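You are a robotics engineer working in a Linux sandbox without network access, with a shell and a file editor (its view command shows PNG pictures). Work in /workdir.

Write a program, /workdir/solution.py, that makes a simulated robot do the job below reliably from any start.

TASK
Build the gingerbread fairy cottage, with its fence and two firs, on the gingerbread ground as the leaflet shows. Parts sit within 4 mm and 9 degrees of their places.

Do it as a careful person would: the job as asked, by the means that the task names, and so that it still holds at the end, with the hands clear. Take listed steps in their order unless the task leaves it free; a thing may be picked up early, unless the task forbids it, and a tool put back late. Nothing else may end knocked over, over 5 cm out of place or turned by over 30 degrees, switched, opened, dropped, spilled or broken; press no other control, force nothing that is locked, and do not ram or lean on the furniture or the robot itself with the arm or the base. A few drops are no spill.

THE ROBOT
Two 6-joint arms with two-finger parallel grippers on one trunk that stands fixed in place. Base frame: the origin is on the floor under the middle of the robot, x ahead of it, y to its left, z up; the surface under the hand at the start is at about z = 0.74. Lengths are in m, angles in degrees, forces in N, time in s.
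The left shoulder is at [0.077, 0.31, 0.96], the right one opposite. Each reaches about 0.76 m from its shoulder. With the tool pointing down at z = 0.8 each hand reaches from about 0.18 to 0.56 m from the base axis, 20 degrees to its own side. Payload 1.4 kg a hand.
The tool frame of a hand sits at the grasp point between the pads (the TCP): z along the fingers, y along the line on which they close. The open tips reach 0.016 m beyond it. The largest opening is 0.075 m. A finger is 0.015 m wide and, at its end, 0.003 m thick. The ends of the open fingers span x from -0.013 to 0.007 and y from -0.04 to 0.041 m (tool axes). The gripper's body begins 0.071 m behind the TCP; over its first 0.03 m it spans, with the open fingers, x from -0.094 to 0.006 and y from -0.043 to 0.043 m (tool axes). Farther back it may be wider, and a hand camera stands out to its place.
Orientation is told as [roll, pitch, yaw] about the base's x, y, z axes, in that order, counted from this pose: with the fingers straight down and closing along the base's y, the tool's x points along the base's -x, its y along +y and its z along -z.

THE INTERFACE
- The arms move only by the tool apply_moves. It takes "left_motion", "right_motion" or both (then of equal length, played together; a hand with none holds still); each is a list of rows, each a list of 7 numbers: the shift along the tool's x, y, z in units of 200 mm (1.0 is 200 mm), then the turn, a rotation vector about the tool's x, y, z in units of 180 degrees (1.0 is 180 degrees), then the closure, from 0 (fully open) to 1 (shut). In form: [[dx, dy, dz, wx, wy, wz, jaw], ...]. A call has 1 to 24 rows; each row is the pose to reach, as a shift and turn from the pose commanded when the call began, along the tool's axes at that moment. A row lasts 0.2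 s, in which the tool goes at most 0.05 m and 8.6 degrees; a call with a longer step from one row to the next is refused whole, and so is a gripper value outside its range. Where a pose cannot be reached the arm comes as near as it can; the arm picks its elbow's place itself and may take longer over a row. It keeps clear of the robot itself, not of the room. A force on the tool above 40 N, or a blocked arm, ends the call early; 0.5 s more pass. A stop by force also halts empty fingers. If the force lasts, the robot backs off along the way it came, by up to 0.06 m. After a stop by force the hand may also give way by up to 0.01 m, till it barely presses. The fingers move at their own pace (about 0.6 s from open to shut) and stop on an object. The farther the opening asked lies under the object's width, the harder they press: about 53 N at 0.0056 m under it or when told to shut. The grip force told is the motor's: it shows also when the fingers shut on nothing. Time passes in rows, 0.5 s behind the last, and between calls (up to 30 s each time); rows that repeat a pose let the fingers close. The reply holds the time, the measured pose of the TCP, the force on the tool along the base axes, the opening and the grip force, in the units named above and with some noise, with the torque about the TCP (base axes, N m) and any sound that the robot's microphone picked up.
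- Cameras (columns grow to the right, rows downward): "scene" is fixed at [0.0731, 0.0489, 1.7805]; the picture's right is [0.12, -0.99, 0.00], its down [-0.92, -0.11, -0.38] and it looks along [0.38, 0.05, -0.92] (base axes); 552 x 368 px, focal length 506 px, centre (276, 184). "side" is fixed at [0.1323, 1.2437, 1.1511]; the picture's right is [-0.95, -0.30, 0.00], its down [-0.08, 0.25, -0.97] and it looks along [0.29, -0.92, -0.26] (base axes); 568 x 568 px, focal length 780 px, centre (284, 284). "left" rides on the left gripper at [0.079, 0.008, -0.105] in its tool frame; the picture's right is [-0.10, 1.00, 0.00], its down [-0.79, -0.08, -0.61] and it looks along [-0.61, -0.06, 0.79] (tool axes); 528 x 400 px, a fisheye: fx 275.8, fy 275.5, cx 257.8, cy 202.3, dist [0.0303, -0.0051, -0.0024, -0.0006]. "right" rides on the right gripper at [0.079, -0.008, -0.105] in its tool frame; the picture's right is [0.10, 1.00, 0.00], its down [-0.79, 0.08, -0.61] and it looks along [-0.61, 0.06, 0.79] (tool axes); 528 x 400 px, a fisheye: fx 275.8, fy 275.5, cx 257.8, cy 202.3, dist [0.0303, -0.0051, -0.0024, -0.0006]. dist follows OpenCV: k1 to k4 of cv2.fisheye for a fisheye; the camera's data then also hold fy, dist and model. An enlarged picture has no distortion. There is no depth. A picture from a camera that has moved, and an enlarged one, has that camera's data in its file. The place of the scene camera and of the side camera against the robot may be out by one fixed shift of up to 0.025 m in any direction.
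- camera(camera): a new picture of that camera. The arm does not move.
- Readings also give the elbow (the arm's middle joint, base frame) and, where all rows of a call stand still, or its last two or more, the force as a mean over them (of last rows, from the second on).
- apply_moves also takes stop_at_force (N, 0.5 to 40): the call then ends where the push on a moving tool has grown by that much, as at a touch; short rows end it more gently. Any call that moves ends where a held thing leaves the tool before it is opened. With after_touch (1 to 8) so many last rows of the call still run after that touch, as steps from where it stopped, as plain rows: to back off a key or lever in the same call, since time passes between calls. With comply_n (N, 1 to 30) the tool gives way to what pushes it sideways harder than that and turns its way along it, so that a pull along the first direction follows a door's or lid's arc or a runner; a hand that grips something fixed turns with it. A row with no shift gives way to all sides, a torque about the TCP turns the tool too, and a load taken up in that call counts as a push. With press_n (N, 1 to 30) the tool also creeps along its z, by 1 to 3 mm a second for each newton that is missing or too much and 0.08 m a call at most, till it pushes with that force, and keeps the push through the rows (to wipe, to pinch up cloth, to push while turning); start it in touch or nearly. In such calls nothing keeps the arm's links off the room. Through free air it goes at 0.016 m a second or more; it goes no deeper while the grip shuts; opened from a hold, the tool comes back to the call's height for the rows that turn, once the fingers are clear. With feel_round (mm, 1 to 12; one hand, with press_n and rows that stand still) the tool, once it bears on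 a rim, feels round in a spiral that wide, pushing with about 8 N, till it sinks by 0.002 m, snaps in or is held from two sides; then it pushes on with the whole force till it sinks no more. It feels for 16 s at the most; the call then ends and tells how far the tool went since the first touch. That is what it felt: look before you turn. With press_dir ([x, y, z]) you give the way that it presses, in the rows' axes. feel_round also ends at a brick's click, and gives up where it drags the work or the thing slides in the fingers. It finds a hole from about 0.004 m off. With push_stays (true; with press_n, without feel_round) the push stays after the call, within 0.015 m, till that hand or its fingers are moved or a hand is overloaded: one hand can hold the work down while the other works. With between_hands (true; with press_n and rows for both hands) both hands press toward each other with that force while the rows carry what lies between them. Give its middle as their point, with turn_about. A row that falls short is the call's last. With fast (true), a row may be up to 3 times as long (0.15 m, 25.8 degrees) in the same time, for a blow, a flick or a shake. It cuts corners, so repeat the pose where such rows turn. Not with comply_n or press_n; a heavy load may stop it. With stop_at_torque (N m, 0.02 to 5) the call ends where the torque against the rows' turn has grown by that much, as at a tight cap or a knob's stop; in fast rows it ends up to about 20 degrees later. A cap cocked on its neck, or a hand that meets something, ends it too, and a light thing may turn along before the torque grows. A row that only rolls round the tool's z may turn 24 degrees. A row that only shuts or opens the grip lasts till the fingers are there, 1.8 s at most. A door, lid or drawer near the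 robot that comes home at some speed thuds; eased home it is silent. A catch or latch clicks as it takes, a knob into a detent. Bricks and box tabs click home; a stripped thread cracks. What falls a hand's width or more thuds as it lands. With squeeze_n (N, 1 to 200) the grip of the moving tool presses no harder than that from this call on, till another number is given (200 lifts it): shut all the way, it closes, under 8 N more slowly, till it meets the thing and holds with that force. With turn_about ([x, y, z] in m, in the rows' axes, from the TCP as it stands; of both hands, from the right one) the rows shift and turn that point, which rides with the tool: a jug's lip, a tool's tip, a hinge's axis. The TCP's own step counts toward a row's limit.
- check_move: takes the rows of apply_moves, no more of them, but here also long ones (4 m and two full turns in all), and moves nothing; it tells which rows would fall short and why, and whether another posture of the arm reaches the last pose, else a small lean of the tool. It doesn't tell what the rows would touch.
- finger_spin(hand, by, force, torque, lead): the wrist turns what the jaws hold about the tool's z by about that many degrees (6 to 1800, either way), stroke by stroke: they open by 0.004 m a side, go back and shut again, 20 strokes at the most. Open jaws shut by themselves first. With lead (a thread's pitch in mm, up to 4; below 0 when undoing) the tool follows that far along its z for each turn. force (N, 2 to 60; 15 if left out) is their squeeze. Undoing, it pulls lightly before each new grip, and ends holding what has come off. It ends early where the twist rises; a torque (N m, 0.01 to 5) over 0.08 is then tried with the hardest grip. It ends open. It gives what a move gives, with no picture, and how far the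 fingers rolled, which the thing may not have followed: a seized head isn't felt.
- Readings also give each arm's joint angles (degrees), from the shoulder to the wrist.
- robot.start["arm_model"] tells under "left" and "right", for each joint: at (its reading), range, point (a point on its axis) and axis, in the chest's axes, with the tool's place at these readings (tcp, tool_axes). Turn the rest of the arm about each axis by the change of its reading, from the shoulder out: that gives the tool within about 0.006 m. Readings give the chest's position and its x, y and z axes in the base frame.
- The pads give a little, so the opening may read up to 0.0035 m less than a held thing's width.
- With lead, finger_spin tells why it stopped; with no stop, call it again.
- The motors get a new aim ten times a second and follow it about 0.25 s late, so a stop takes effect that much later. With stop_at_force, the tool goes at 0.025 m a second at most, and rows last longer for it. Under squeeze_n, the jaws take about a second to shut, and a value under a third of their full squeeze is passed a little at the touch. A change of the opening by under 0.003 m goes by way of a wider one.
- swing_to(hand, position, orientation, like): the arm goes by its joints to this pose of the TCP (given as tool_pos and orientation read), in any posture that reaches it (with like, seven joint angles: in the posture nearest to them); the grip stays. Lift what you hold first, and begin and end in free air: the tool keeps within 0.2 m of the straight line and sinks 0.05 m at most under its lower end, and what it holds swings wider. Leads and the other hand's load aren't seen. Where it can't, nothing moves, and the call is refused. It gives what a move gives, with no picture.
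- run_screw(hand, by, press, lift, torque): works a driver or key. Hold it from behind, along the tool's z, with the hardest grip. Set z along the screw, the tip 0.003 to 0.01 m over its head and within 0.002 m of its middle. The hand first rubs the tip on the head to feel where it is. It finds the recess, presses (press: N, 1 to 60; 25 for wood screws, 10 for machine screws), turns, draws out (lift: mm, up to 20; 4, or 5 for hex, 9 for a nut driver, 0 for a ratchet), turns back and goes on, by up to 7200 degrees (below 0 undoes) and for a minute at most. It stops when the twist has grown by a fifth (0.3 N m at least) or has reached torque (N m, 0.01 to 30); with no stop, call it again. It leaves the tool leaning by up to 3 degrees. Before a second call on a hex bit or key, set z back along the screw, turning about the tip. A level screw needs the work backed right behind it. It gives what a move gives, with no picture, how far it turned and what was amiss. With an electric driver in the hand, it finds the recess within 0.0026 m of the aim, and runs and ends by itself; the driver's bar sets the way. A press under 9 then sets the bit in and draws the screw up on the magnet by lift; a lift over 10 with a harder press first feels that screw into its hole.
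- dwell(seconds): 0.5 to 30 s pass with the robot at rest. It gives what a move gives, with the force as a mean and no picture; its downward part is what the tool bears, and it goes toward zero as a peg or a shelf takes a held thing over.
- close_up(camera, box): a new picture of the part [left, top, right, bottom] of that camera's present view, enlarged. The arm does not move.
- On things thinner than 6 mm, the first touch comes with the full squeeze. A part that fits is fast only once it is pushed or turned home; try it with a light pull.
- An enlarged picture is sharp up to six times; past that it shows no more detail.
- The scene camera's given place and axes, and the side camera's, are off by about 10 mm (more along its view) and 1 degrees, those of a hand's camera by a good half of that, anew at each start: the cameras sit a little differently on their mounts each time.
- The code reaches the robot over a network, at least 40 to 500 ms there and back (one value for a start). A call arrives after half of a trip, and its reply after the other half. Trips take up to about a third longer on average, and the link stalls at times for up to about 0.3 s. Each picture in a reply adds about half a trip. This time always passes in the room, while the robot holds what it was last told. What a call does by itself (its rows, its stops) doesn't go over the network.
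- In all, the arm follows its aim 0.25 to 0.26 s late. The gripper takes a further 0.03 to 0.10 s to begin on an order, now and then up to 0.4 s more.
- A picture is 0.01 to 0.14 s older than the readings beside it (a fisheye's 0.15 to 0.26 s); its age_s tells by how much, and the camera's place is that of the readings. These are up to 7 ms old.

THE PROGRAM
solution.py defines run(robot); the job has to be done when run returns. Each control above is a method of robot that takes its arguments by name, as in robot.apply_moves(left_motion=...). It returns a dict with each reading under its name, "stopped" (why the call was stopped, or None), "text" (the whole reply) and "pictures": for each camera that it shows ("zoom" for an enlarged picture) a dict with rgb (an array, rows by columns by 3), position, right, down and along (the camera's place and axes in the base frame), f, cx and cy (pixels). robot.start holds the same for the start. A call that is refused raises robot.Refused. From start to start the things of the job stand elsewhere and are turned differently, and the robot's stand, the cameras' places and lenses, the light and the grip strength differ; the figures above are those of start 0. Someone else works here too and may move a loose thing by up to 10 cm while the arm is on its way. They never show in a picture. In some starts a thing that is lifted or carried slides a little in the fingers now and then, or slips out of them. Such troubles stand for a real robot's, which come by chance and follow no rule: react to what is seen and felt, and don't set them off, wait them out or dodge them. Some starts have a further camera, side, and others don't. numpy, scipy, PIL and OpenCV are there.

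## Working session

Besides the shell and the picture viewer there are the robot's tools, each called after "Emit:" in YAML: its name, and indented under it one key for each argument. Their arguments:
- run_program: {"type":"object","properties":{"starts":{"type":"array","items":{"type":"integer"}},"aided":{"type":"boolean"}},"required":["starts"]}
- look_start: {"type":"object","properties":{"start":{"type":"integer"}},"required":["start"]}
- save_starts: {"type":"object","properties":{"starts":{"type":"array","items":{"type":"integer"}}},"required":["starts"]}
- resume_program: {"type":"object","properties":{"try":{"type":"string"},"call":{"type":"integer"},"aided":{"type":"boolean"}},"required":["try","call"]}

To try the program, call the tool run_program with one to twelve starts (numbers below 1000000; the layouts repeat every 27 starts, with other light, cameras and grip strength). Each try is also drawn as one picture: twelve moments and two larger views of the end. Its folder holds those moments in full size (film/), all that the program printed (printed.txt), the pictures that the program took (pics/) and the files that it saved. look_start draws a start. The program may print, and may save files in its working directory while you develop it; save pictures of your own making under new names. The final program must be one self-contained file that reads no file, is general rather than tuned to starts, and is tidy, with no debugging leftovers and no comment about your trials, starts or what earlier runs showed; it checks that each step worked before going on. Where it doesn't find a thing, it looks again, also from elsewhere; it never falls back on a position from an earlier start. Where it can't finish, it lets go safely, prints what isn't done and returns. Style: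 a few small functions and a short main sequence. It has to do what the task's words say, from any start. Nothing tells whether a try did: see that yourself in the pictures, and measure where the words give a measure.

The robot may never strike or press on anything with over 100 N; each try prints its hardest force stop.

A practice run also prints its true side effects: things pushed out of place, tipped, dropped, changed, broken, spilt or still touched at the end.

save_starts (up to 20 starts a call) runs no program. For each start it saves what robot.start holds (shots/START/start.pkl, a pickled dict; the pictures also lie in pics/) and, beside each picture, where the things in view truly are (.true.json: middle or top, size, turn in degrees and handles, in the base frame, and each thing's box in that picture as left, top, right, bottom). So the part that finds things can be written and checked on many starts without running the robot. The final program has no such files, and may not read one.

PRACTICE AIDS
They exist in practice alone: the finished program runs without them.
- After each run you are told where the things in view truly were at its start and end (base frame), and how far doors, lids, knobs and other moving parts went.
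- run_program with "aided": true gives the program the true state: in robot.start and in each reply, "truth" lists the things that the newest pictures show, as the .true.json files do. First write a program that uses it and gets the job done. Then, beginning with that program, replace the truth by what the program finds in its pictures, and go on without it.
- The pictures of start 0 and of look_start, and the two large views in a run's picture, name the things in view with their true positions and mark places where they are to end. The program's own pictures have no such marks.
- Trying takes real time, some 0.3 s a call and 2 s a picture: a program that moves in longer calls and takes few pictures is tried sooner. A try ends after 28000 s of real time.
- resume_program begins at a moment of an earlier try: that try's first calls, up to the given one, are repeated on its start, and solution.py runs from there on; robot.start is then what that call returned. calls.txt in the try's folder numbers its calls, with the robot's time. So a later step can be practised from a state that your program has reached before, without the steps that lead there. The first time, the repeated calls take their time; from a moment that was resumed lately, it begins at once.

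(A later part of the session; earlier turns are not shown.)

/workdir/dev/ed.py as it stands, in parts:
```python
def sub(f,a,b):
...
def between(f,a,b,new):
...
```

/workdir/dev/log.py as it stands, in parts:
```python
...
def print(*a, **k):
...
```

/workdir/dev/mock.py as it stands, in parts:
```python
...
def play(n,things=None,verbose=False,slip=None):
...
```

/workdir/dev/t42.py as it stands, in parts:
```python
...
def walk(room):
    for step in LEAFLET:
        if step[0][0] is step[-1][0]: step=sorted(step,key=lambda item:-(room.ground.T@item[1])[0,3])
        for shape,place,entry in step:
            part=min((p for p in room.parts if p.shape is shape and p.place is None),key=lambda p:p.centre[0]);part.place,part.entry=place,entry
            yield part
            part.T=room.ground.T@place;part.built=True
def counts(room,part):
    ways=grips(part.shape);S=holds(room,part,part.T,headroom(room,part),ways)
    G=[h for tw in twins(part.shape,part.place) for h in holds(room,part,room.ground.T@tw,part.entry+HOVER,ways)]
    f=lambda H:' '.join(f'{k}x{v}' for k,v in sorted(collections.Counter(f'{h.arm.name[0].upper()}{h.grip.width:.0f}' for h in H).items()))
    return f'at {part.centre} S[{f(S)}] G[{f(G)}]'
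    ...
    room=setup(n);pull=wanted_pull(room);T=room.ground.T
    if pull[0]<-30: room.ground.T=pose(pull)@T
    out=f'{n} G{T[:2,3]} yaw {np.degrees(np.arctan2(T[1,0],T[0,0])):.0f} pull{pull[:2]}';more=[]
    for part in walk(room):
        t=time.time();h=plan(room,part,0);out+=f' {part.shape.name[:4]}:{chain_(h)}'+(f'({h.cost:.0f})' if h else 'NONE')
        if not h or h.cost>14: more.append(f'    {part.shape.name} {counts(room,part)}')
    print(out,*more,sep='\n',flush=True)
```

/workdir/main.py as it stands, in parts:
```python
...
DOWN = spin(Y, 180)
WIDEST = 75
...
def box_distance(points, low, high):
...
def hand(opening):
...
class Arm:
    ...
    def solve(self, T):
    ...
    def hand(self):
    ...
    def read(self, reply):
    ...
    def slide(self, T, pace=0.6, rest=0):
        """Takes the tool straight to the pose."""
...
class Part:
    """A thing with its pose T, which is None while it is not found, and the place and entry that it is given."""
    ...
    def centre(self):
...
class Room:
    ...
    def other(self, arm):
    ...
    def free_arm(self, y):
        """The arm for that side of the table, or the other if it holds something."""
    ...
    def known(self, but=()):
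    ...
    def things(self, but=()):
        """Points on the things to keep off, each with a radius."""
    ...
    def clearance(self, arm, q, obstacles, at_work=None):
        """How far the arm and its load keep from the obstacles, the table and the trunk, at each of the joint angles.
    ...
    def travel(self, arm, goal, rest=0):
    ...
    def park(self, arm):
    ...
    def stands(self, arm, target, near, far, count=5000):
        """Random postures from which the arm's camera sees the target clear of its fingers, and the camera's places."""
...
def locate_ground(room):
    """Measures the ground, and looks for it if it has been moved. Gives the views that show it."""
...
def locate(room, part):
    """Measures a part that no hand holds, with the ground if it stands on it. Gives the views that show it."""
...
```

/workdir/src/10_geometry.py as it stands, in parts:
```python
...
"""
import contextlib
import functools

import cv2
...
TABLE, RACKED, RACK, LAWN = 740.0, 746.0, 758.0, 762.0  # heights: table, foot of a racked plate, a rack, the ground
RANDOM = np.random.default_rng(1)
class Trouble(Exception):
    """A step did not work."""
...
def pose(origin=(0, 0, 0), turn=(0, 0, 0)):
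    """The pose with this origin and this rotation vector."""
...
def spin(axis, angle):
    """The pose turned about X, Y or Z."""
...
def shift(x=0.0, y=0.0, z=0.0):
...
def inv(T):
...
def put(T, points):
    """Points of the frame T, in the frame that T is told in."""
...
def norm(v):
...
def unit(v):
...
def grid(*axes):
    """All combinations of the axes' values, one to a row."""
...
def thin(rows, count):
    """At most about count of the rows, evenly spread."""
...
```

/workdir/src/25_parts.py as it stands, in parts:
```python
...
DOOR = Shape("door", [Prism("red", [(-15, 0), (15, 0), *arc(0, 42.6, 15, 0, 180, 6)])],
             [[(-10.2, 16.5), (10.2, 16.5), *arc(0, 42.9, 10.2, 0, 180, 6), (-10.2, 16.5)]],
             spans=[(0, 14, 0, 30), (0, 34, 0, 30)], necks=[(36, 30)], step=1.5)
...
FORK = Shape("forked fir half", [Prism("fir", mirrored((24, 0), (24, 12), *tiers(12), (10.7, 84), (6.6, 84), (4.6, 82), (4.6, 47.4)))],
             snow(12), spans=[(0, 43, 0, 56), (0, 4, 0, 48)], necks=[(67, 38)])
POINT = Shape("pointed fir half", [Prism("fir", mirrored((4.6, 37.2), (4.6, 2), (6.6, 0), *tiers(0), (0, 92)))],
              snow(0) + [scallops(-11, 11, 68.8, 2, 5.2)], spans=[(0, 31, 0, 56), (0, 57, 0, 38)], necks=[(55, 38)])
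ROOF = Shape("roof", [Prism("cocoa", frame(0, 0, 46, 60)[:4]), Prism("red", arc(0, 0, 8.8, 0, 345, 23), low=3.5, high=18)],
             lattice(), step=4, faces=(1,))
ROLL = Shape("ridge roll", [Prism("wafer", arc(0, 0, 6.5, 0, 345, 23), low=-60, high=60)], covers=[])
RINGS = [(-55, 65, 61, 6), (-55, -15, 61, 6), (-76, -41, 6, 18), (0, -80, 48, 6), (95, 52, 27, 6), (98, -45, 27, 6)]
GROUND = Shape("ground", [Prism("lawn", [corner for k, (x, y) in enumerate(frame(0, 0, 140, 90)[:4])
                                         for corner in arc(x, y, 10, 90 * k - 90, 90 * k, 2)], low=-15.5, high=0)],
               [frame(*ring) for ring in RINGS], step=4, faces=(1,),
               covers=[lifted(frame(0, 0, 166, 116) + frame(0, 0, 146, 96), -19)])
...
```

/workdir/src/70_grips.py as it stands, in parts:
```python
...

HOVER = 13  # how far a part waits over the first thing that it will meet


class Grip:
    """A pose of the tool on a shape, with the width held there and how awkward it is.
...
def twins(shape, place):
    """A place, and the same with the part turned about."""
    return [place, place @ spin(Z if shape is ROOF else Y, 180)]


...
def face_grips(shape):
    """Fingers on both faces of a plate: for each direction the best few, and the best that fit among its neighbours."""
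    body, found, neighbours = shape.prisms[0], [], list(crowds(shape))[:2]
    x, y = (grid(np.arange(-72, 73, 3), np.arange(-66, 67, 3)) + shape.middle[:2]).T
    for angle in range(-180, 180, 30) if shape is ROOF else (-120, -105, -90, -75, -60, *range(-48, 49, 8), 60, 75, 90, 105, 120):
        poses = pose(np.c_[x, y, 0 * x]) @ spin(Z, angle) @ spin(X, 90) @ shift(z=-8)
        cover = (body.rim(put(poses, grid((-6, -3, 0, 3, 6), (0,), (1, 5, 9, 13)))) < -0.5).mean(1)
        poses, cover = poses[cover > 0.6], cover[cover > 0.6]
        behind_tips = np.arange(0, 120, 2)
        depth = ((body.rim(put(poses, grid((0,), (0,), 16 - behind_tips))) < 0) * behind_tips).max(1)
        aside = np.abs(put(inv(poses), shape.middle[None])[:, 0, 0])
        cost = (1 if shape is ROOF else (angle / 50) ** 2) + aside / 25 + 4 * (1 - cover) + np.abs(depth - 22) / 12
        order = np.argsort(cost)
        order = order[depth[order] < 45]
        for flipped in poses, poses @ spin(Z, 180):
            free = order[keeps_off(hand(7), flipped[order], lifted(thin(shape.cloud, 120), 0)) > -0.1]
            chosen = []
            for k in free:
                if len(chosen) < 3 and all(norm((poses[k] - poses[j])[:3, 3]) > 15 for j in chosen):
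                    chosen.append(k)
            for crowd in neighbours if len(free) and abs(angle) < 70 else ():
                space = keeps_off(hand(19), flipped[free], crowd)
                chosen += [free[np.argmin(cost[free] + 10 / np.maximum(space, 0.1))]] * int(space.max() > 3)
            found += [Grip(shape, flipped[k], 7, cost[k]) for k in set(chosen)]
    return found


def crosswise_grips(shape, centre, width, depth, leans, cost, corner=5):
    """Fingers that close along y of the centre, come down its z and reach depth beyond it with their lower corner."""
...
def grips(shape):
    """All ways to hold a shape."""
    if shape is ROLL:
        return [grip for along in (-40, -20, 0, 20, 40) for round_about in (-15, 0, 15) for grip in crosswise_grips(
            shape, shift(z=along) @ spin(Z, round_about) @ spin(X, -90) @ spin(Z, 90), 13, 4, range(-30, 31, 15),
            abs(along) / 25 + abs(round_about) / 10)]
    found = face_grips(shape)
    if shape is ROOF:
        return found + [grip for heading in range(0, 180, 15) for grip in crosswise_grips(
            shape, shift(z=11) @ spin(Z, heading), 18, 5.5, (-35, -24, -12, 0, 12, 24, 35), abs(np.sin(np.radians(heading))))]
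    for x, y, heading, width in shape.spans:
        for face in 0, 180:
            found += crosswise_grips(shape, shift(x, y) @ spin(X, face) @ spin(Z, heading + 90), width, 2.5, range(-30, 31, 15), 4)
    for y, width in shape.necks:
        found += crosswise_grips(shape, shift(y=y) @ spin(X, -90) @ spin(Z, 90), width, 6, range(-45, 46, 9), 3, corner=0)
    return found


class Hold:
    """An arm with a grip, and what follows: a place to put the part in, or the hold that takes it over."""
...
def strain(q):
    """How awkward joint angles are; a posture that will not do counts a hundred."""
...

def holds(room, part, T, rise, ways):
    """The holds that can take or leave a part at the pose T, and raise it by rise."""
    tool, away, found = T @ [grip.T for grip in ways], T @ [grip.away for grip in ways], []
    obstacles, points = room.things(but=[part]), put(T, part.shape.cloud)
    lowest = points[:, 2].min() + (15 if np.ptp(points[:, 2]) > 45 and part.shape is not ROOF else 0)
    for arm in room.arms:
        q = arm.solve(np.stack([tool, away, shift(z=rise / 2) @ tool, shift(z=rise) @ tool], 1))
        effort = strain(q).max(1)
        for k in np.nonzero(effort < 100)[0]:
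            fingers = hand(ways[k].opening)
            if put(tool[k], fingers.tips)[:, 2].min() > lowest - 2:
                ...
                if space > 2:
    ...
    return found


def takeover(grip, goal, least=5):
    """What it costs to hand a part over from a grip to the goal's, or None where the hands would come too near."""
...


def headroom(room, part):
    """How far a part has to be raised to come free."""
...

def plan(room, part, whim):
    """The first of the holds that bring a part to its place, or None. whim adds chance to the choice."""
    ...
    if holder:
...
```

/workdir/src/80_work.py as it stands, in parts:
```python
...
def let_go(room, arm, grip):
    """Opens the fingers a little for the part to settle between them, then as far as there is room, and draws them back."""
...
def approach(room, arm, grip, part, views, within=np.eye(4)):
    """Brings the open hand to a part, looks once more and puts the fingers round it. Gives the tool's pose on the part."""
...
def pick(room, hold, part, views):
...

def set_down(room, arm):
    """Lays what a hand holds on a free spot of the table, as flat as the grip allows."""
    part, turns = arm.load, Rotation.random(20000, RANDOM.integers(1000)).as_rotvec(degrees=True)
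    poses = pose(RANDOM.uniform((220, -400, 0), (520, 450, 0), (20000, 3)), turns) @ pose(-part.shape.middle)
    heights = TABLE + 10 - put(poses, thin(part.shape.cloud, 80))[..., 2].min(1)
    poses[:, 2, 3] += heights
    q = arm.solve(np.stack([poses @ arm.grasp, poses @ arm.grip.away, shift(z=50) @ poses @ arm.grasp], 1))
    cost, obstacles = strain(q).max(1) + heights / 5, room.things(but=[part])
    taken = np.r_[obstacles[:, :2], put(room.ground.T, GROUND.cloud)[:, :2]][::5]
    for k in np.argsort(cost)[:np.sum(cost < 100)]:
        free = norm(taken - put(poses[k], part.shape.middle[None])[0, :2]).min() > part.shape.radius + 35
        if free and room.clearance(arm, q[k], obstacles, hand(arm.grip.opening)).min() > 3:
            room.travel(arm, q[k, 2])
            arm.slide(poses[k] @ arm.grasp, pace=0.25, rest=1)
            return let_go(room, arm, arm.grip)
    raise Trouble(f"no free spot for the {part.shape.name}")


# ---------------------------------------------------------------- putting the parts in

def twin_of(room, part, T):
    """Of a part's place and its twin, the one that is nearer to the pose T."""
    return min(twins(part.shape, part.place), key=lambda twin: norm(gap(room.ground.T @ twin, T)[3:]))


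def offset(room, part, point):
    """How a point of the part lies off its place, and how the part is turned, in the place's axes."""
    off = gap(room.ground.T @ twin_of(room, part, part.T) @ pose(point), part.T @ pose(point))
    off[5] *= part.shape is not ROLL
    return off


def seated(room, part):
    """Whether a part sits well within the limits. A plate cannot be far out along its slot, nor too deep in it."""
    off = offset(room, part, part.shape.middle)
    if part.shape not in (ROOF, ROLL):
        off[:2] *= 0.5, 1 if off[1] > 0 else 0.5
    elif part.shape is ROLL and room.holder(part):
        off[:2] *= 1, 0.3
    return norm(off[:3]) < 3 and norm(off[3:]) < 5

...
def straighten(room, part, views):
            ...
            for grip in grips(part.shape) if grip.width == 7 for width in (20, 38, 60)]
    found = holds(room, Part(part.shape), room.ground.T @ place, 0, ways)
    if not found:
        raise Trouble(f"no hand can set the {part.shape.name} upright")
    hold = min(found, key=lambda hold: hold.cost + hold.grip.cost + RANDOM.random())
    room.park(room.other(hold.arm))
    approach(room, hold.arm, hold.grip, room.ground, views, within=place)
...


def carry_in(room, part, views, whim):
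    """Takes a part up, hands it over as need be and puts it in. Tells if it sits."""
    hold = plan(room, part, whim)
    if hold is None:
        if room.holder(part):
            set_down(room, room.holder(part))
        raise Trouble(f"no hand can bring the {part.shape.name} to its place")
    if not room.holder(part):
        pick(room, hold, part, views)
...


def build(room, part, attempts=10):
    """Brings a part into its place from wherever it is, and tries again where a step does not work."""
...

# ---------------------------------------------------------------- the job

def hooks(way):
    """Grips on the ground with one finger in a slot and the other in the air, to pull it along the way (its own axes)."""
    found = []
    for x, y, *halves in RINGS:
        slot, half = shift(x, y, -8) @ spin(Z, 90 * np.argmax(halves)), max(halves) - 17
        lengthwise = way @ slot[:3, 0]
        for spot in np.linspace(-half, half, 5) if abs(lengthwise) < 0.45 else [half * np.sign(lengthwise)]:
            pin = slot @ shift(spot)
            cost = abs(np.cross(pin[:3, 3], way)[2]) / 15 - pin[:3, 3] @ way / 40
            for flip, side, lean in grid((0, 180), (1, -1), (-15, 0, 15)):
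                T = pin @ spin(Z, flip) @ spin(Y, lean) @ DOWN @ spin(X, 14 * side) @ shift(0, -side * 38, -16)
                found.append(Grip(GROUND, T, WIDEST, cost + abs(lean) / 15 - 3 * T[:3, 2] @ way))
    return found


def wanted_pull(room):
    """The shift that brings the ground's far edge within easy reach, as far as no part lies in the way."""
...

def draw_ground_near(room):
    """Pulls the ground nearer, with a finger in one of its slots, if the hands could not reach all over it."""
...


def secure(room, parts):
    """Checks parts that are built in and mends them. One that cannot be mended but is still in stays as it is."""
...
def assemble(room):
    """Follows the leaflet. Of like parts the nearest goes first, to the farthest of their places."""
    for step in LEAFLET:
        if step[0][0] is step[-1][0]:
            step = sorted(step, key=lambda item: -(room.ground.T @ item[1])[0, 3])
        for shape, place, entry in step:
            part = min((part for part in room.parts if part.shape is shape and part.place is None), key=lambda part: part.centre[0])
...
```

View /workdir/v/a.png

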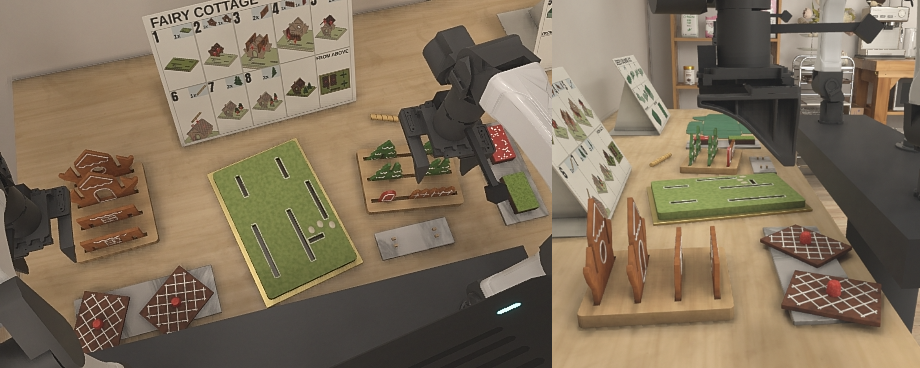

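```bash
cd /workdir; ./lg 022_start6 "plan doorway" 150 | grep -v "measure True\|STATE\|tool \[" | head -50; ./lg 022_start8 "plan doorway" 150 | grep "plan\|clasp\|load\|TRUE\|RETRY" | cut -c1-175 | head -48
```

```text
 35 95 plan doorway gable left w7 tips [-9.9 92.8 0.] z [0.26 -0.97 0.] cost 0.7;
 41 108 clasp -> 5.5 7.1
 48 123 stroke passed 6.6 sq 5.5/7 load [-0.3 -6.7 -1.7 0.2 0 -0.3] F [0.1, -0.1, -0.2]
 49 125 push_home True [-0.8 -0.1 -1 0.2 -0.1 -0.1] F [1.0, -0.8, 3.0]
 51 125 seated doorway gable True [-0.4 0.7 -0.3 0.3 -0.1 0.1]
 55 129 seated doorway gable False [-0.2 0.4 -6.2 -4.1 0 0.3]
 57 133 seated doorway gable False [0.5 -0.2 -4.5 -5.9 0 0.1]
 57 133 plan doorway gable left w7 tips [-9.9 92.8 0.] z [0.26 -0.97 0.] cost 0.8;
 64 149 clasp -> 4.2 7.6
 71 161 stroke passed 6.8 sq 4.2/8 load [-0.1 -6.8 -0.9 0.1 -0.2 0.] F [-0.6, -0.3, -0.6]
 72 163 push_home True [-0.1 -0.2 -0.5 0.1 0.4 -0.2] F [0.0, -0.7, 2.1]
 74 163 seated doorway gable True [0.3 0.9 1 0.1 0.2 0.1]
 78 167 seated doorway gable False [0.1 -2.4 -19.5 -19.4 0.3 0.1]
 80 170 seated doorway gable False [1.8 -3.2 -21.1 -19.4 0.3 0.2]
 80 170 plan doorway gable left w7 tips [2.1 104.8 0.] z [0.26 -0.97 0.] cost 1.7;
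 87 185 clasp -> 3.8 8.7
 94 198 stroke passed 6.5 sq 3.8/8 load [-0.1 -6.5 -0.9 0.1 0.2 -0.1] F [1.1, -0.5, 0.1]
 95 200 push_home True [0 0.3 -0.6 0.1 -0.1 -0.1] F [3.2, -0.8, 3.9]
 97 200 seated doorway gable True [-0.3 0.9 -0.4 0.7 -0.2 0.1]
 101 204 seated doorway gable False [-0.9 -3.4 21.9 22.3 -0.1 0.]
 103 208 seated doorway gable False [0.7 -4.4 21.5 22.2 0 -0.3]
 103 208 plan doorway gable left w7 tips [-12 87.6 0.] z [0.5 -0.87 0.] cost 1.3;
 110 224 clasp -> 3.5 6.6
 117 237 stroke passed 5.7 sq 3.5/7 load [-1 -5.8 -1 0.3 -0.1 -0.2] F [0.8, -0.5, 0.1]
 118 239 push_home True [-0.1 0 1.7 -0.4 0.1 0.] F [1.1, -1.1, 1.1]
 120 239 seated doorway gable True [1.3 0.6 -0.1 -0.1 0.4 0.3]
 124 243 seated doorway gable False [1.2 -3.8 21.9 22.2 -0.1 -0.2]
 126 248 seated doorway gable False [-0.1 -6.1 19.7 22.1 0.1 -0.3]
 126 248 plan doorway gable right w7 tips [-18.3 79.8 0.] z [0.71 -0.71 0.] cost 1.5;
 134 267 clasp -> 3.2 22.9
 141 282 stroke passed 1.7 sq 4.2/3 load [0.4 -1.7 -0.7 0.1 0.3 0.2] F [-1.7, -0.3, 1.3]
 142 285 stroke passed 1.8 sq 4.2/3 load [0.1 -1.8 -1 0.2 0 -0.] F [-0.3, -0.6, 1.7]
 143 288 stroke passed 2.0 sq 4.2/4 load [-0.3 -2 -1.3 0.3 0.1 0.1] F [0.6, 0.5, 0.7]
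 144 291 stroke passed 2.3 sq 4.2/3 load [0.1 -2.3 -0.4 0 0.1 0.] F [-3.5, -3.7, 2.2]
 148 300 push_home False [6.3 8.4 -1.2 0.3 -0.4 1.1] F [0.6, -0.5, 2.8]
 153 306 stroke passed 2.0 sq 3.7/5 load [1.2 -1.9 1 -0.1 -0.3 0.2] F [-0.7, -0.8, 1.6]
 154 310 stroke passed 2.4 sq 3.7/6 load [0.4 -2.4 1.2 -0.2 0.1 0.1] F [-0.9, 0.6, 2.8]
 158 318 push_home False [2.7 3.6 -2.3 0.4 0 0.5] F [-1.0, -0.3, 2.6]
 163 326 stroke passed 3.7 sq 3.7/4 load [-1.6 -3.8 1.3 -0.4 -0.1 -0.2] F [0.5, 0.5, 0.3]
 167 335 push_home False [6.6 8.5 -2.6 0.6 -0.3 1.1] F [-1.4, 0.0, 2.5]
 172 342 stroke passed 4.6 sq 3.7/5 load [-0.7 -4.9 0.8 0 -0.2 -0.5] F [0.3, -1.9, 0.6]
 176 351 push_home False [6.4 8 -2.4 0.6 -0.3 1.4] F [-0.4, -0.8, 1.9]
 177 353 insert TROUBLE the doorway gable does not go in
 177 353 RETRY the doorway gable does not go in; trying again
 177 353 plan doorway gable right w7 tips [-15.4 82.9 -0.1] z [0.86 -0.51 -0.01] cost 2.0;
 184 367 stroke passed 4.6 sq 3.7/5 load [0.1 -4.5 1.1 -0.1 -0.2 0.1] F [0.1, -0.7, 1.7]
 188 375 push_home False [6.3 7.9 -1.8 0.7 -0.4 1.4] F [0.6, 0.7, 3.0]
 193 382 stroke passed 4.3 sq 3.7/5 load [0.1 -4.4 0.2 0 0 -0.1] F [0.2, 0.7, 1.4]
 197 392 push_home False [5.4 8.7 -2.8 0.8 -0.3 1.6] F [-1.8, -2.2, 2.8]
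 202 398 stroke passed 1.9 sq 3.7/5 load [1 -1.7 0.3 0 -0.2 0.4] F [-0.4, -0.8, 1.2]
 35 103 plan doorway gable left w7 tips [12 87.6 0.] z [-0.5 -0.87 0.] cost 0.9;
 41 119 clasp -> 5.3 8.6
 48 138 stroke passed 0.7 sq 5.3/8 load [1.2 -0.7 -0.3 0.1 -0.1 0.1] F [-1.5, 0.9, 1.6]
 49 141 stroke passed 0.8 sq 5.3/8 load [0.6 -0.8 -0.2 0 0 0.1] F [0.6, 0.1, 2.6]
 50 144 stroke passed 1.6 sq 5.3/8 load [-1.2 -1.6 1.5 -0.2 0.3 -0.1] F [-0.5, -0.3, 2.0]
 51 147 stroke passed 2.7 sq 5.3/8 load [-0.9 -2.7 -0.5 0.1 0.1 0.] F [1.5, -0.4, 2.0]
 60 165 stroke passed 7.2 sq 5.3/9 load [1.4 -7.3 -1.5 0.3 -0.1 0.2] F [0.6, 0.3, 0.4]
 67 172 TRUE door[1 0 0.]t0
 69 176 plan window gable left w7 tips [12 87.6 0.] z [-0.5 -0.87 0.] cost 1.1;
 77 197 clasp -> 5.9 7.2
 85 218 stroke passed 0.1 sq 5.9/8 load [0.3 -0.2 1.4 -0.1 0.3 0.2] F [0.3, -0.2, 2.1]
 86 222 stroke passed 0.8 sq 5.9/7 load [-0.5 -0.7 0.5 -0.2 -0.1 -0.2] F [4.9, 0.0, 1.9]
 87 225 stroke passed 1.9 sq 5.9/8 load [0.3 -1.8 -1.3 0.2 0.1 -0.1] F [-1.5, 0.6, 2.0]
 88 228 stroke passed 2.1 sq 5.9/8 load [1.2 -2.1 -0.2 0.2 -0.1 0.3] F [0.9, -0.6, 1.0]
 97 246 stroke passed 7.7 sq 5.9/8 load [1.6 -7.8 -1 0.3 -0.1 0.4] F [-1.7, 0.9, -0.1]
 104 253 TRUE door[1 0 0.]t0 wind[-1 1 0.]t0
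 106 258 plan wall left w7 tips [1.9 37.3 0.] z [-0.26 -0.97 0.] cost 3.0;
 113 276 clasp -> 4.3 7.5
 120 292 stroke passed 5.3 sq 4.3/8 load [0.3 -5.4 0.8 -0.2 0.2 0.2] F [-0.3, 1.2, 0.4]
 132 312 TRUE door[1 0 0.]t0 wind[0 1 0.]t0 wall[1 1 0.]t0
 134 316 plan wall left w7 tips [1.9 37.3 0.] z [-0.26 -0.97 0.] cost 4.2;
 141 335 clasp -> 6.2 8.3
 148 353 stroke passed 5.2 sq 6.2/8 load [-0.9 -5.3 1.6 -0.2 0.2 0.1] F [6.2, -3.1, 1.3]
 160 372 TRUE door[0 0 0.]t0 wind[-2 1 0.]t0 wall[0 0 0.]t1 wall[0 0 0.]t0
 162 378 plan fence right w7 tips [-2.1 22.8 0.] z [-0.26 -0.97 0.] cost 1.1;
 170 399 clasp -> 5.8 7.9
 177 415 stroke passed 4.0 sq 5.8/8 load [1 -4 -0.6 0 0 0.1] F [0.0, 0.7, 1.7]
 185 427 stroke passed 5.9 sq 5.8/9 load [1.1 -5.9 0.5 0.1 -0.1 0.2] F [-1.6, -1.0, 1.2]
 194 444 stroke passed 5.2 sq 5.8/8 load [0.3 -5.2 0.3 -0.1 -0.1 -0.1] F [3.6, 3.0, 2.1]
 201 456 RETRY the right arm is at the end of its reach; trying again
 201 456 plan fence right w7 tips [-3.1 21.7 1.1] z [0 -1 -0.] cost 14.5; left w7 tips [24 9.5 0.] z [-1 0 0.] cost 9.7; right w7 tips [4 20.6 0.] z [
 212 500 clasp -> 5.8 7.2
 226 533 clasp -> 5.4 7.8
 235 553 stroke passed 6.1 sq 5.9/8 load [-1.3 -6.2 0 0 -0.2 0.1] F [0.0, -0.9, 1.7]
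 242 561 TRUE door[1 0 0.]t0 wind[-1 1 0.]t0 fenc[-1 0 0.]t0 wall[1 0 0.]t0 wall[1 0 0.]t0
 244 567 plan door right w7 tips [1.9 32.8 0.] z [-0.26 -0.97 0.] cost 18.3; left w30 tips [0 14.3 -1.1] z [0 0.26 -0.97] cost 13.7; right w7 tips [1.
 251 590 clasp -> 5.0 8.2
 262 618 clasp -> 29.7 7.4
 275 651 clasp -> 5.8 4.9
 282 669 RETRY the door cannot be made out over its place; trying again
 282 669 plan door right w7 tips [3.1 25 0.] z [0.71 -0.71 0.] cost 5.3;
 289 688 stroke passed 1.7 sq 5.6/4 load [-0.1 -1.6 -1.1 0.1 0.1 0.4] F [-3.9, -7.3, 1.9]
 290 692 stroke passed 1.2 sq 5.6/4 load [1 -1.2 1.2 -0.1 -0.4 -0.1] F [-1.0, -3.1, 1.9]
 291 695 stroke passed 1.2 sq 5.6/4 load [0.9 -1.2 0.6 -0.1 0 0.2] F [0.4, -0.8, 2.4]
 292 698 stroke passed 1.0 sq 5.6/4 load [-0.4 -1 0.4 -0.1 0 0.] F [0.7, 0.4, 2.0]
 297 706 stroke passed 1.8 sq 5.6/4 load [-1.5 -1.9 -0.9 0 0 -0.3] F [-2.8, -5.8, 1.1]
 298 709 stroke passed 5.7 sq 5.6/5 load [0.2 -5.7 1 0.2 0.3 -0.1] F [-1.4, -1.6, 0.4]
 305 716 TRUE door[1 0 0.]t0 wind[-1 1 0.]t0 door[-2 1 0.]t0 fenc[-1 0 0.]t0 wall[1 0 0.]t0 wall[1 0 0.]t0
```

```bash
cd /workdir && cat > /tmp/e1.py <<'E'
exec(open('dev/ed.py').read())
g='src/70_grips.py';w='src/80_work.py'
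sub(g,'''    """A place, and the same with the part turned about."""
    return [place, place @ spin(Z if shape is ROOF else Y, 180)]''','''    """A place, and the same with the part turned about."""
    both = [place, place @ spin(Z if shape is ROOF else Y, 180)]
    return [T @ spin(Z, angle) for T in both for angle in ROUND_ABOUT] if shape is ROLL else both''')
sub(g,'''HOVER = 13  # how far a part waits over the first thing that it will meet
''','''HOVER = 13  # how far a part waits over the first thing that it will meet
ROUND_ABOUT = {0: 4, -13: 4, 13: 4, -25: 1.5, 25: 1.5}  # leans round the roll, and how far past its axis the fingers then reach
''')
between(g,'    if shape is ROLL:\n        return [grip for along','    found = face_grips(shape)','''    if shape is ROLL:
        return [grip for along in (-40, -20, 0, 20, 40) for angle, depth in ROUND_ABOUT.items() for grip in crosswise_grips(
            shape, shift(z=along) @ spin(Z, angle) @ spin(X, -90) @ spin(Z, 90), 13, depth, range(-45, 46, 15),
            abs(along) / 25 + (angle / 12) ** 2)]
''')
sub(g,"found += [Grip(shape, flipped[k], 7, cost[k]) for k in set(chosen)]","found += [Grip(shape, flipped[k], 7, cost[k] + 4) for k in set(chosen)]")
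sub(g,'"""Fingers on both faces of a plate: for each direction the best few, and the best that fit among its neighbours."""','''"""Fingers on both faces of a plate: for each direction the best few, and the best that fit among its neighbours.

    They cost more than grips on the edges, for they dent the plate.
    """''')
sub(g,"width, 6, range(-45, 46, 9), 3, corner=0)","width, 6, range(-45, 46, 9), 0, corner=0)")
sub(g,"width, 2.5, range(-30, 31, 15), 4)","width, 2.5, range(-30, 31, 15), 2)")
between(g,'def holds(','    obstacles, points','''def holds(room, part, T, move, ways):
    """The holds that can take or leave a part at the pose T, and move it from there by that shift."""
    tool, away, found = T @ [grip.T for grip in ways], T @ [grip.away for grip in ways], []
''')
sub(g,"shift(z=rise / 2) @ tool, shift(z=rise) @ tool]","pose(move / 2) @ tool, pose(move) @ tool]")
s=open(g).read();s=s[:s.index('def plan(')]+'''def pickups(room, part):
    return holds(room, part, part.T, headroom(room, part) * Z, grips(part.shape))


def plan(room, part, whim=0):
    """The first of the holds that bring a part to its place, or None. whim adds chance to the choice."""
    holder, plans = room.holder(part), []
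    own = [holder.grip] if holder else []
    starts = {(hold.arm, hold.grip): hold.cost for hold in ([Hold(holder, own[0], 0)] if holder else pickups(room, part))}
    ways = grips(part.shape) + own
    goals = [hold for twin in twins(part.shape, part.place)
             for hold in holds(room, part, room.ground.T @ twin, (part.entry + HOVER) * Z, ways)]
    for swaps in range(3):
        for goal in goals:
            goal.cost += goal.grip.cost + whim * RANDOM.random()
        plans += [(goal.cost + starts[goal.arm, goal.grip], goal) for goal in goals if (goal.arm, goal.grip) in starts]
        if swaps == 2 or not starts or any(cost < 14 + 12 * swaps for cost, _ in plans):
            return min(plans, key=lambda item: item[0], default=(0, None))[1]
        cheapest = {(goal.arm, goal.grip): goal for goal in sorted(goals, key=lambda goal: -goal.cost) if goal.grip not in own}
        takers, goals = sorted(cheapest.values(), key=lambda goal: goal.cost), []
        for arm in room.arms:
            others = [goal for goal in takers if goal.arm is not arm]
            for grip in ways:
                choice = others[:10] + thin(others[10:], 60 if (arm, grip) in starts else 12)
                options = [(cost + goal.cost, k) for k, goal in enumerate(choice) if (cost := takeover(grip, goal))]
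                if options:
                    goals.append(Hold(arm, grip, min(options)[0], choice[min(options)[1]]))


def perch(room, part):
    """A free place of a fir, where one arm can stand a small part and the other can take it on to its own place, or None."""
    host, taken = {DOOR: FORK, FORK: FORK, POINT: POINT}.get(part.shape), [other.place for other in room.parts]
    ways, standing, before = [], copy.copy(part), part.place
    for place in (place for step in LEAFLET for shape, place, _ in step if shape is host):
        if not any(place is other for other in taken):
            standing.T, part.place = room.ground.T @ place, place
            legs = plan(room, part), plan(room, standing)
            ways += [(legs[0].cost + legs[1].cost, place)] if all(legs) else []
    part.place = before
    return min(ways, key=lambda way: way[0], default=(0, None))[1]


'''
open(g,'w').write(s)
sub('src/10_geometry.py','import contextlib\n','import contextlib\nimport copy\n')
sub('src/20_shapes.py' if 'necks=[(67, 38)]' in open('src/20_shapes.py').read() else 'src/25_parts.py','necks=[(67, 38)]','necks=[(67, 38), (41, 56)]')
sub('src/25_parts.py','necks=[(55, 38)]','necks=[(55, 38), (29, 56)]')

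between(w,'def set_down(','# ---------------------------------------------------------------- putting','''def set_down(room, arm):
    """Lays what a hand holds on a free spot of the table, as flat as the grip allows."""
    part, turns = arm.load, Rotation.random(30000, RANDOM.integers(1000)).as_rotvec(degrees=True)
    poses = pose(RANDOM.uniform((290, -330, 0), (520, 600, 0), (30000, 3)), turns) @ pose(-part.shape.middle)
    heights = TABLE + 4 - put(poses, thin(part.shape.cloud, 80))[..., 2].min(1)
    poses[:, 2, 3] += heights
    q = arm.solve(np.stack([poses @ arm.grasp, poses @ arm.grip.away, shift(z=50) @ poses @ arm.grasp], 1))
    cost, obstacles = strain(q).max(1) + heights / 3, room.things(but=[part])
    lawns = pose(np.outer((0, 0.5, 1), wanted_pull(room))) @ room.ground.T
    taken = np.r_[obstacles[:, :2], put(lawns, GROUND.cloud).reshape(-1, 3)[:, :2]][::5]
    for k in np.argsort(cost)[:np.sum(cost < 100)]:
        free = norm(taken - put(poses[k], part.shape.middle[None])[0, :2]).min() > part.shape.radius + 35
        if free and room.clearance(arm, q[k], obstacles, hand(arm.grip.opening)).min() > 3:
            room.travel(arm, q[k, 2])
            arm.slide(poses[k] @ arm.grasp, pace=0.25, rest=1)
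            return let_go(room, arm, arm.grip)
    raise Trouble(f"no free spot for the {part.shape.name}")


# ---------------------------------------------------------------- bringing things within reach

def tow(room, riders, ways, pull, views):
    """Pulls things over the table, with a finger that is put in or behind the first of them."""
    found = holds(room, riders[0], riders[0].T, pull, ways)
    if not found:
        raise Trouble(f"no hand can pull the {riders[0].shape.name} nearer")
    hold = min(found, key=lambda hold: hold.cost + hold.grip.cost + 0.5 * RANDOM.random())
    arm = hold.arm
    room.park(room.other(arm))
    approach(room, arm, hold.grip, riders[0], views)
    start, end = arm.T, pose(pull) @ arm.T
    try:
        for _ in range(4):
            arm.slide(pose((end - arm.T)[:3, 3] * (1, 1, 0)) @ arm.tool(arm.aim), pace=0.1, rest=2)
            if (end - arm.T)[:3, 3] @ unit(pull) < 8:
                break
    finally:
        for part in riders:
            room.found(part, pose((arm.T - start)[:3, 3] * (1, 1, 0)) @ part.T)
        arm.play([arm.q] * 2)
        arm.slide(arm.T @ shift(z=-hold.grip.back), pace=0.25)


def draw_rack_near(room, part):
    """Pulls the rack in which a part stands a little nearer, by the foremost plate in it."""
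    racked = [other for other in room.known() if other.T[2, 1] > 0.95 and other.shape is not ROLL and not other.built]
    riders = sorted((other for other in racked if norm(other.centre - part.centre) < 180), key=lambda other: other.centre[0])
    if part not in riders:
        raise Trouble(f"no hand can reach the {part.shape.name}")
    views, normal = locate(room, riders[0]), riders[0].T[:3, 2] * (1, 1, 0)
    tow(room, riders, [grip for grip in grips(riders[0].shape) if grip.width == 7], -50 * np.sign(normal[0]) * normal, views)


def hooks(way):
    """Grips on the ground with one finger in a slot and the other in the air, to pull it along the way (its own axes)."""
    found = []
    for x, y, *halves in RINGS:
        slot, half = shift(x, y, -8) @ spin(Z, 90 * np.argmax(halves)), max(halves) - 17
        lengthwise = way @ slot[:3, 0]
        for spot in np.linspace(-half, half, 5) if abs(lengthwise) < 0.45 else [half * np.sign(lengthwise)]:
            pin = slot @ shift(spot)
            cost = abs(np.cross(pin[:3, 3], way)[2]) / 15 - pin[:3, 3] @ way / 40
            for flip, side, lean in grid((0, 180), (1, -1), (-15, 0, 15)):
                T = pin @ spin(Z, flip) @ spin(Y, lean) @ DOWN @ spin(X, 14 * side) @ shift(0, -side * 38, -16)
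                found.append(Grip(GROUND, T, WIDEST, cost + abs(lean) / 15 - 3 * T[:3, 2] @ way))
    return found


def berth(room, pull, parts):
    """How far the parts keep from the ground while it is shifted."""
    points = np.concatenate([put(part.T, thin(part.shape.cloud, 60)) for part in parts])
    local = put(inv(pose(np.outer(np.linspace(0.1, 1, 10), pull)) @ room.ground.T), points)
    return box_distance(local[..., :2], (-160, -110), (160, 110)).min()


def wanted_pull(room):
    """The shift that brings all of the ground within easy reach, as nearly as the racks allow."""
    T, misses = room.ground.T, grid(range(0, 150, 10), range(-100, 101, 10), (0,))
    pulls = (390 - 55 * abs(T[0, 0]), 50 - 50 * max(T[0, 0], 0), T[2, 3]) + misses[np.argsort(norm(misses))] - T[:3, 3]
    racked = [part for part in room.known() if part.shape not in (ROOF, ROLL) and not part.built and not room.holder(part)]
    least = min(22, berth(room, np.zeros(3), racked) - 2) if racked else 0
    return next((pull for pull in pulls if not racked or berth(room, pull, racked) > least), np.zeros(3))


def bring_near(room):
    """Pulls racks and ground nearer where the hands could not reach all over them, and first clears the ground's way."""
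    for _ in range(6):
        pull = wanted_pull(room)
        far = [part for part in room.parts if part.shape not in (ROOF, ROLL) and not pickups(room, part)]
        blocking = [part for part in room.parts if part.shape in (ROOF, ROLL) and berth(room, pull, [part]) < 15]
        try:
            if far:
                draw_rack_near(room, far[0])
            elif pull[0] > -25 and abs(pull[1]) < 35:
                return
            elif blocking:
                views = locate(room, blocking[0])
                pick(room, cheapest(pickups(room, blocking[0])), blocking[0], views)
                set_down(room, room.holder(blocking[0]))
            else:
                tow(room, [room.ground], hooks(unit(pull) @ room.ground.T[:3, :3]), pull, locate_ground(room))
                locate_ground(room)
        except Trouble as trouble:
            print(f"{trouble}; trying again")


''')
between(w,'def hooks(way):\n    """Grips on the ground with one finger in a slot and the other in the air, to pull it along the way (its own axes)."""\n    found = []\n    for x, y, *halves in RINGS:\n        slot, half = shift(x, y, -8) @ spin(Z, 90 * np.argmax(halves)), max(halves) - 17\n        lengthwise = way @ slot[:3, 0]\n        for spot in np.linspace(-half, half, 5) if abs(lengthwise) < 0.45 else [half * np.sign(lengthwise)]:\n            pin = slot @ shift(spot)\n            cost = abs(np.cross(pin[:3, 3], way)[2]) / 15 - pin[:3, 3] @ way / 40\n            for flip, side, lean in grid((0, 180), (1, -1), (-15, 0, 15)):\n                T = pin @ spin(Z, flip) @ spin(Y, lean) @ DOWN @ spin(X, 14 * side) @ shift(0, -side * 38, -16)\n                found.append(Grip(GROUND, T, WIDEST, cost + abs(lean) / 15 - 3 * T[:3, 2] @ way))\n    return found\n\n\ndef wanted_pull','def secure(','')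 if 0 else None
s=open(w).read();a=s.index('# ---------------------------------------------------------------- the job');b=s.index('def secure(')
s=s[:a]+'# ---------------------------------------------------------------- the job\n\n'+s[b:]
open(w,'w').write(s)
sub(w,'        draw_ground_near(room)','        bring_near(room)')
sub(w,'''    found = holds(room, riders[0], riders[0].T, pull, ways)
    if not found:
        raise Trouble(f"no hand can pull the {riders[0].shape.name} nearer")
    hold = min(found, key=lambda hold: hold.cost + hold.grip.cost + 0.5 * RANDOM.random())
''','''    hold = cheapest(holds(room, riders[0], riders[0].T, pull, ways), riders[0])
''')
sub(w,'cheapest(pickups(room, blocking[0]))','cheapest(pickups(room, blocking[0]), blocking[0])')
sub(w,'''    found = holds(room, Part(part.shape), room.ground.T @ place, 0, ways)
    if not found:
        raise Trouble(f"no hand can set the {part.shape.name} upright")
    hold = min(found, key=lambda hold: hold.cost + hold.grip.cost + RANDOM.random())
''','''    hold = cheapest(holds(room, Part(part.shape), room.ground.T @ place, 0 * Z, ways), part)
''')
sub(g,'def takeover(','''def cheapest(found, part):
    """The best of the holds, with a little chance so that one which fails is not tried for ever."""
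    if not found:
        raise Trouble(f"no hand can get at the {part.shape.name}")
    return min(found, key=lambda hold: hold.cost + hold.grip.cost + 0.7 * RANDOM.random())


def takeover(''')
sub(g,'''        cheapest = {(goal.arm''','''        best = {(goal.arm''');sub(g,'sorted(cheapest.values()','sorted(best.values()')
sub(w,'''    if hold is None:
        if room.holder(part):
            set_down(room, room.holder(part))
        raise Trouble(f"no hand can bring the {part.shape.name} to its place")
    if not''','''    if hold is None:
        return make_way(room, part)
    if not''')
sub(w,'def carry_in(','''def make_way(room, part):
    """Changes what keeps the hands from bringing a part to its place: how it is held or where it stands."""
    place, spare = part.place, perch(room, part)
    if spare is not None:
        try:
            part.place = spare
            build(room, part, attempts=3)
        finally:
            part.place, part.built = place, False
    elif room.holder(part):
        set_down(room, room.holder(part))
    elif not pickups(room, part):
        draw_rack_near(room, part)
    else:
        raise Trouble(f"no hand can bring the {part.shape.name} to its place")


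def carry_in(''')
sub(w,'''to the farthest of their places."""
    for step in LEAFLET:
        if step[0][0] is step[-1][0]:
            step = sorted(step, key=lambda item: -(room.ground.T @ item[1])[0, 3])
''','''to the place that is farthest from its arm."""
    for step in LEAFLET:
        if step[0][0] is step[-1][0]:
            arm = room.free_arm(np.mean([part.centre[1] for part in room.parts if part.shape is step[0][0]]))
            step = sorted(step, key=lambda item: -norm((room.ground.T @ item[1])[:2, 3] - (60, 300 * arm.side)))
''')
E
python3 /tmp/e1.py && ./build.sh none && cd dev && python3 - <<'E'
s=open('t42.py').read()
s=s.replace("if step[0][0] is step[-1][0]: step=sorted(step,key=lambda item:-(room.ground.T@item[1])[0,3])","""if step[0][0] is step[-1][0]:
            arm = room.free_arm(np.mean([part.centre[1] for part in room.parts if part.shape is step[0][0]]))
            step = sorted(step, key=lambda item: -norm((room.ground.T @ item[1])[:2, 3] - (60, 300 * arm.side)))""")
s=s.replace("headroom(room,part),ways","headroom(room,part)*Z,ways").replace("part.entry+HOVER,ways","(part.entry+HOVER)*Z,ways")
s=s.replace("if pull[0]<-30: room.ground.T=pose(pull)@T","""blocking=[p for p in room.parts if p.shape in (ROOF,ROLL) and berth(room,pull,[p])<15]
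    if not(pull[0]>-25 and abs(pull[1])<35):
        room.ground.T=pose(pull)@T
        for p in blocking: p.T=p.T.copy();p.T[:2,3]=(340,-230) if p.shape is ROLL else (330,400)""")
s=s.replace("pull{pull[:2]}'","to{room.ground.T[:2,3]} {[p.shape.name[:4] for p in blocking]}'").replace("if not h or h.cost>14:","if not h: out+=' perch' if perch(room,part) is not None else ''\n        if not h or h.cost>16:")
open('t42.py','w').write(s)
E
(python3 t42.py 0 1 2 3 4 5 6 > /tmp/m1.txt 2>&1 &  python3 t42.py 7 8 9 10 11 12 13 > /tmp/m2.txt 2>&1; wait); cat /tmp/m1.txt /tmp/m2.txt
```

```text
0 G[470.  77.] yaw -9 to[336.  31.] [] door:L72(1) wind:L72(1) wall:L7(7) wall:L7(6) fenc:R7(5) door:R7(8) roof:L18(3) roof:L18(3) ridg:R13(3) fork:R38(1) fork:R38(1) poin:NONE perch poin:R38(3)
    pointed fir half at [ 540. -271.  792.] S[R38x5 R56x5 R7x55] G[L38x4 L56x4 L7x10]
1 G[528. 126.] yaw -88 to[388.  68.] ['roof'] door:L72(1) wind:L72(2) wall:L7(7) wall:L7(6) fenc:R7(5) door:R7(9) roof:L18(2) roof:L18(1) ridg:R13(4) fork:R38(1) fork:R38(1) poin:R56(1) poin:R56(1)
2 G[537. 172.] yaw -176 to[335.  50.] ['ridg'] door:L72(1) wind:L72(2) wall:L7(7) wall:L7(7) fenc:R7(5) door:NONE perch roof:L18R7(11) roof:L18(2) ridg:R13(3) fork:R38(1) fork:R38(1) poin:R38L56R38(14) poin:R38L56R38(13)
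    door at [ 486. -133.  775.] S[R30x5 R7x43] G[L7x26]
3 G[470. 125.] yaw 11 to[336.  11.] [] door:L72(1) wind:L72(2) wall:L7(7) wall:L7(6) fenc:R7(5) door:R7(8) roof:L18(2) roof:L18(3) ridg:R13(8) fork:R38(1) fork:R38(1) poin:NONE perch poin:R38(3)
    pointed fir half at [ 543. -237.  792.] S[R38x5 R56x5 R7x48] G[L38x6 L56x4 L7x2]
4 G[522.  49.] yaw -90 to[390.  50.] ['ridg'] door:L72(3) wind:NONE wall:L7(7) wall:NONE fenc:R7(5) door:R7(8) roof:L18(2) roof:L18(1) ridg:L13(4) fork:R38(1) fork:R38(1) poin:R56(1) poin:R56(1)
    window gable at [709. 398. 811.] S[] G[L7x96 L72x12 R7x22 R72x4]
    wall at [605. 388. 776.] S[] G[L7x16]
5 G[526. 104.] yaw -87 to[387.  47.] ['ridg'] door:L72(1) wind:L72(2) wall:L7(7) wall:L7(6) fenc:R7(5) door:NONE roof:L18(3) roof:L18(1) ridg:R13(4) fork:R38(1) fork:R38(1) poin:R56(1) poin:R56(1)
    door at [ 496. -146.  775.] S[L30x1 R30x5 R7x28] G[]
6 G[402.  57.] yaw -165 to[337.  50.] [] door:L72(1) wind:L72(1) wall:L7(7) wall:L7(7) fenc:R7(5) door:NONE perch roof:L18(3) roof:L18(1) ridg:R13(3) fork:R38(1) fork:R38(1) poin:R7(9) poin:R7(9)
    door at [ 429. -195.  775.] S[R30x5 R7x46] G[L7x8]
7 G[495.  99.] yaw -95 to[385.  90.] [] door:L72(1) wind:L72(2) wall:L7(7) wall:L7(6) fenc:R7(5) door:R7(7) roof:L18(2) roof:L18(1) ridg:R13(5) fork:R38(1) fork:R38(1) poin:R56(1) poin:R56(1)
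8 G[476.  65.] yaw -93 to[387.  50.] ['roof'] door:L72(1) wind:L72(1) wall:L7(7) wall:L7(6) fenc:R7(5) door:R7(7) roof:L18(3) roof:L18(1) ridg:L13(2) fork:R38(1) fork:R38(1) poin:R56(1) poin:R56(1)
9 G[359. -22.] yaw 11 to[359. -22.] [] door:L72(1) wind:L72(1) wall:L7(7) wall:L7(6) fenc:R7(5) door:R7(7) roof:L18(4) roof:L18(2) ridg:R13(2) fork:R56(1) fork:R38(1) poin:R38(5) poin:R38(2)
10 G[518.  13.] yaw -88 to[388.  48.] ['roof'] door:L72(1) wind:L72(1) wall:L7(7) wall:L7(6) fenc:R7(5) door:NONE roof:L18(3) roof:L18(1) ridg:R13L13(20) fork:R38(1) fork:R38(1) poin:R56(1) poin:R56(1)
    door at [ 440. -235.  775.] S[R30x5 R7x46] G[]
    ridge roll at [ 627. -235.  746.] S[R13x2] G[L13x508 R13x226]
11 G[402.   6.] yaw -91 to[389.  50.] [] door:L72(1) wind:L72(1) wall:L7(7) wall:L7(6) fenc:R7(5) door:R7(8) roof:R18(3) roof:L18(1) ridg:R13(10) fork:R38(1) fork:R38(1) poin:R56(1) poin:R56(1)
12 G[498. 110.] yaw -90 to[390.  90.] ['roof', 'ridg'] door:L72(1) wind:L72(2) wall:L7(7) wall:L7(6) fenc:R7(5) door:R7(9) roof:L18(3) roof:L18(1) ridg:R13(5) fork:R38(1) fork:R38(1) poin:R56(1) poin:R56(1)
13 G[514.  94.] yaw -90 to[390.  50.] ['ridg'] door:L72(1) wind:L72(2) wall:L7(7) wall:L7(6) fenc:R7(5) door:R7(8) roof:L18(3) roof:L18(1) ridg:L13(3) fork:R38(1) fork:R38(1) poin:R56(1) poin:R56(1)
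```

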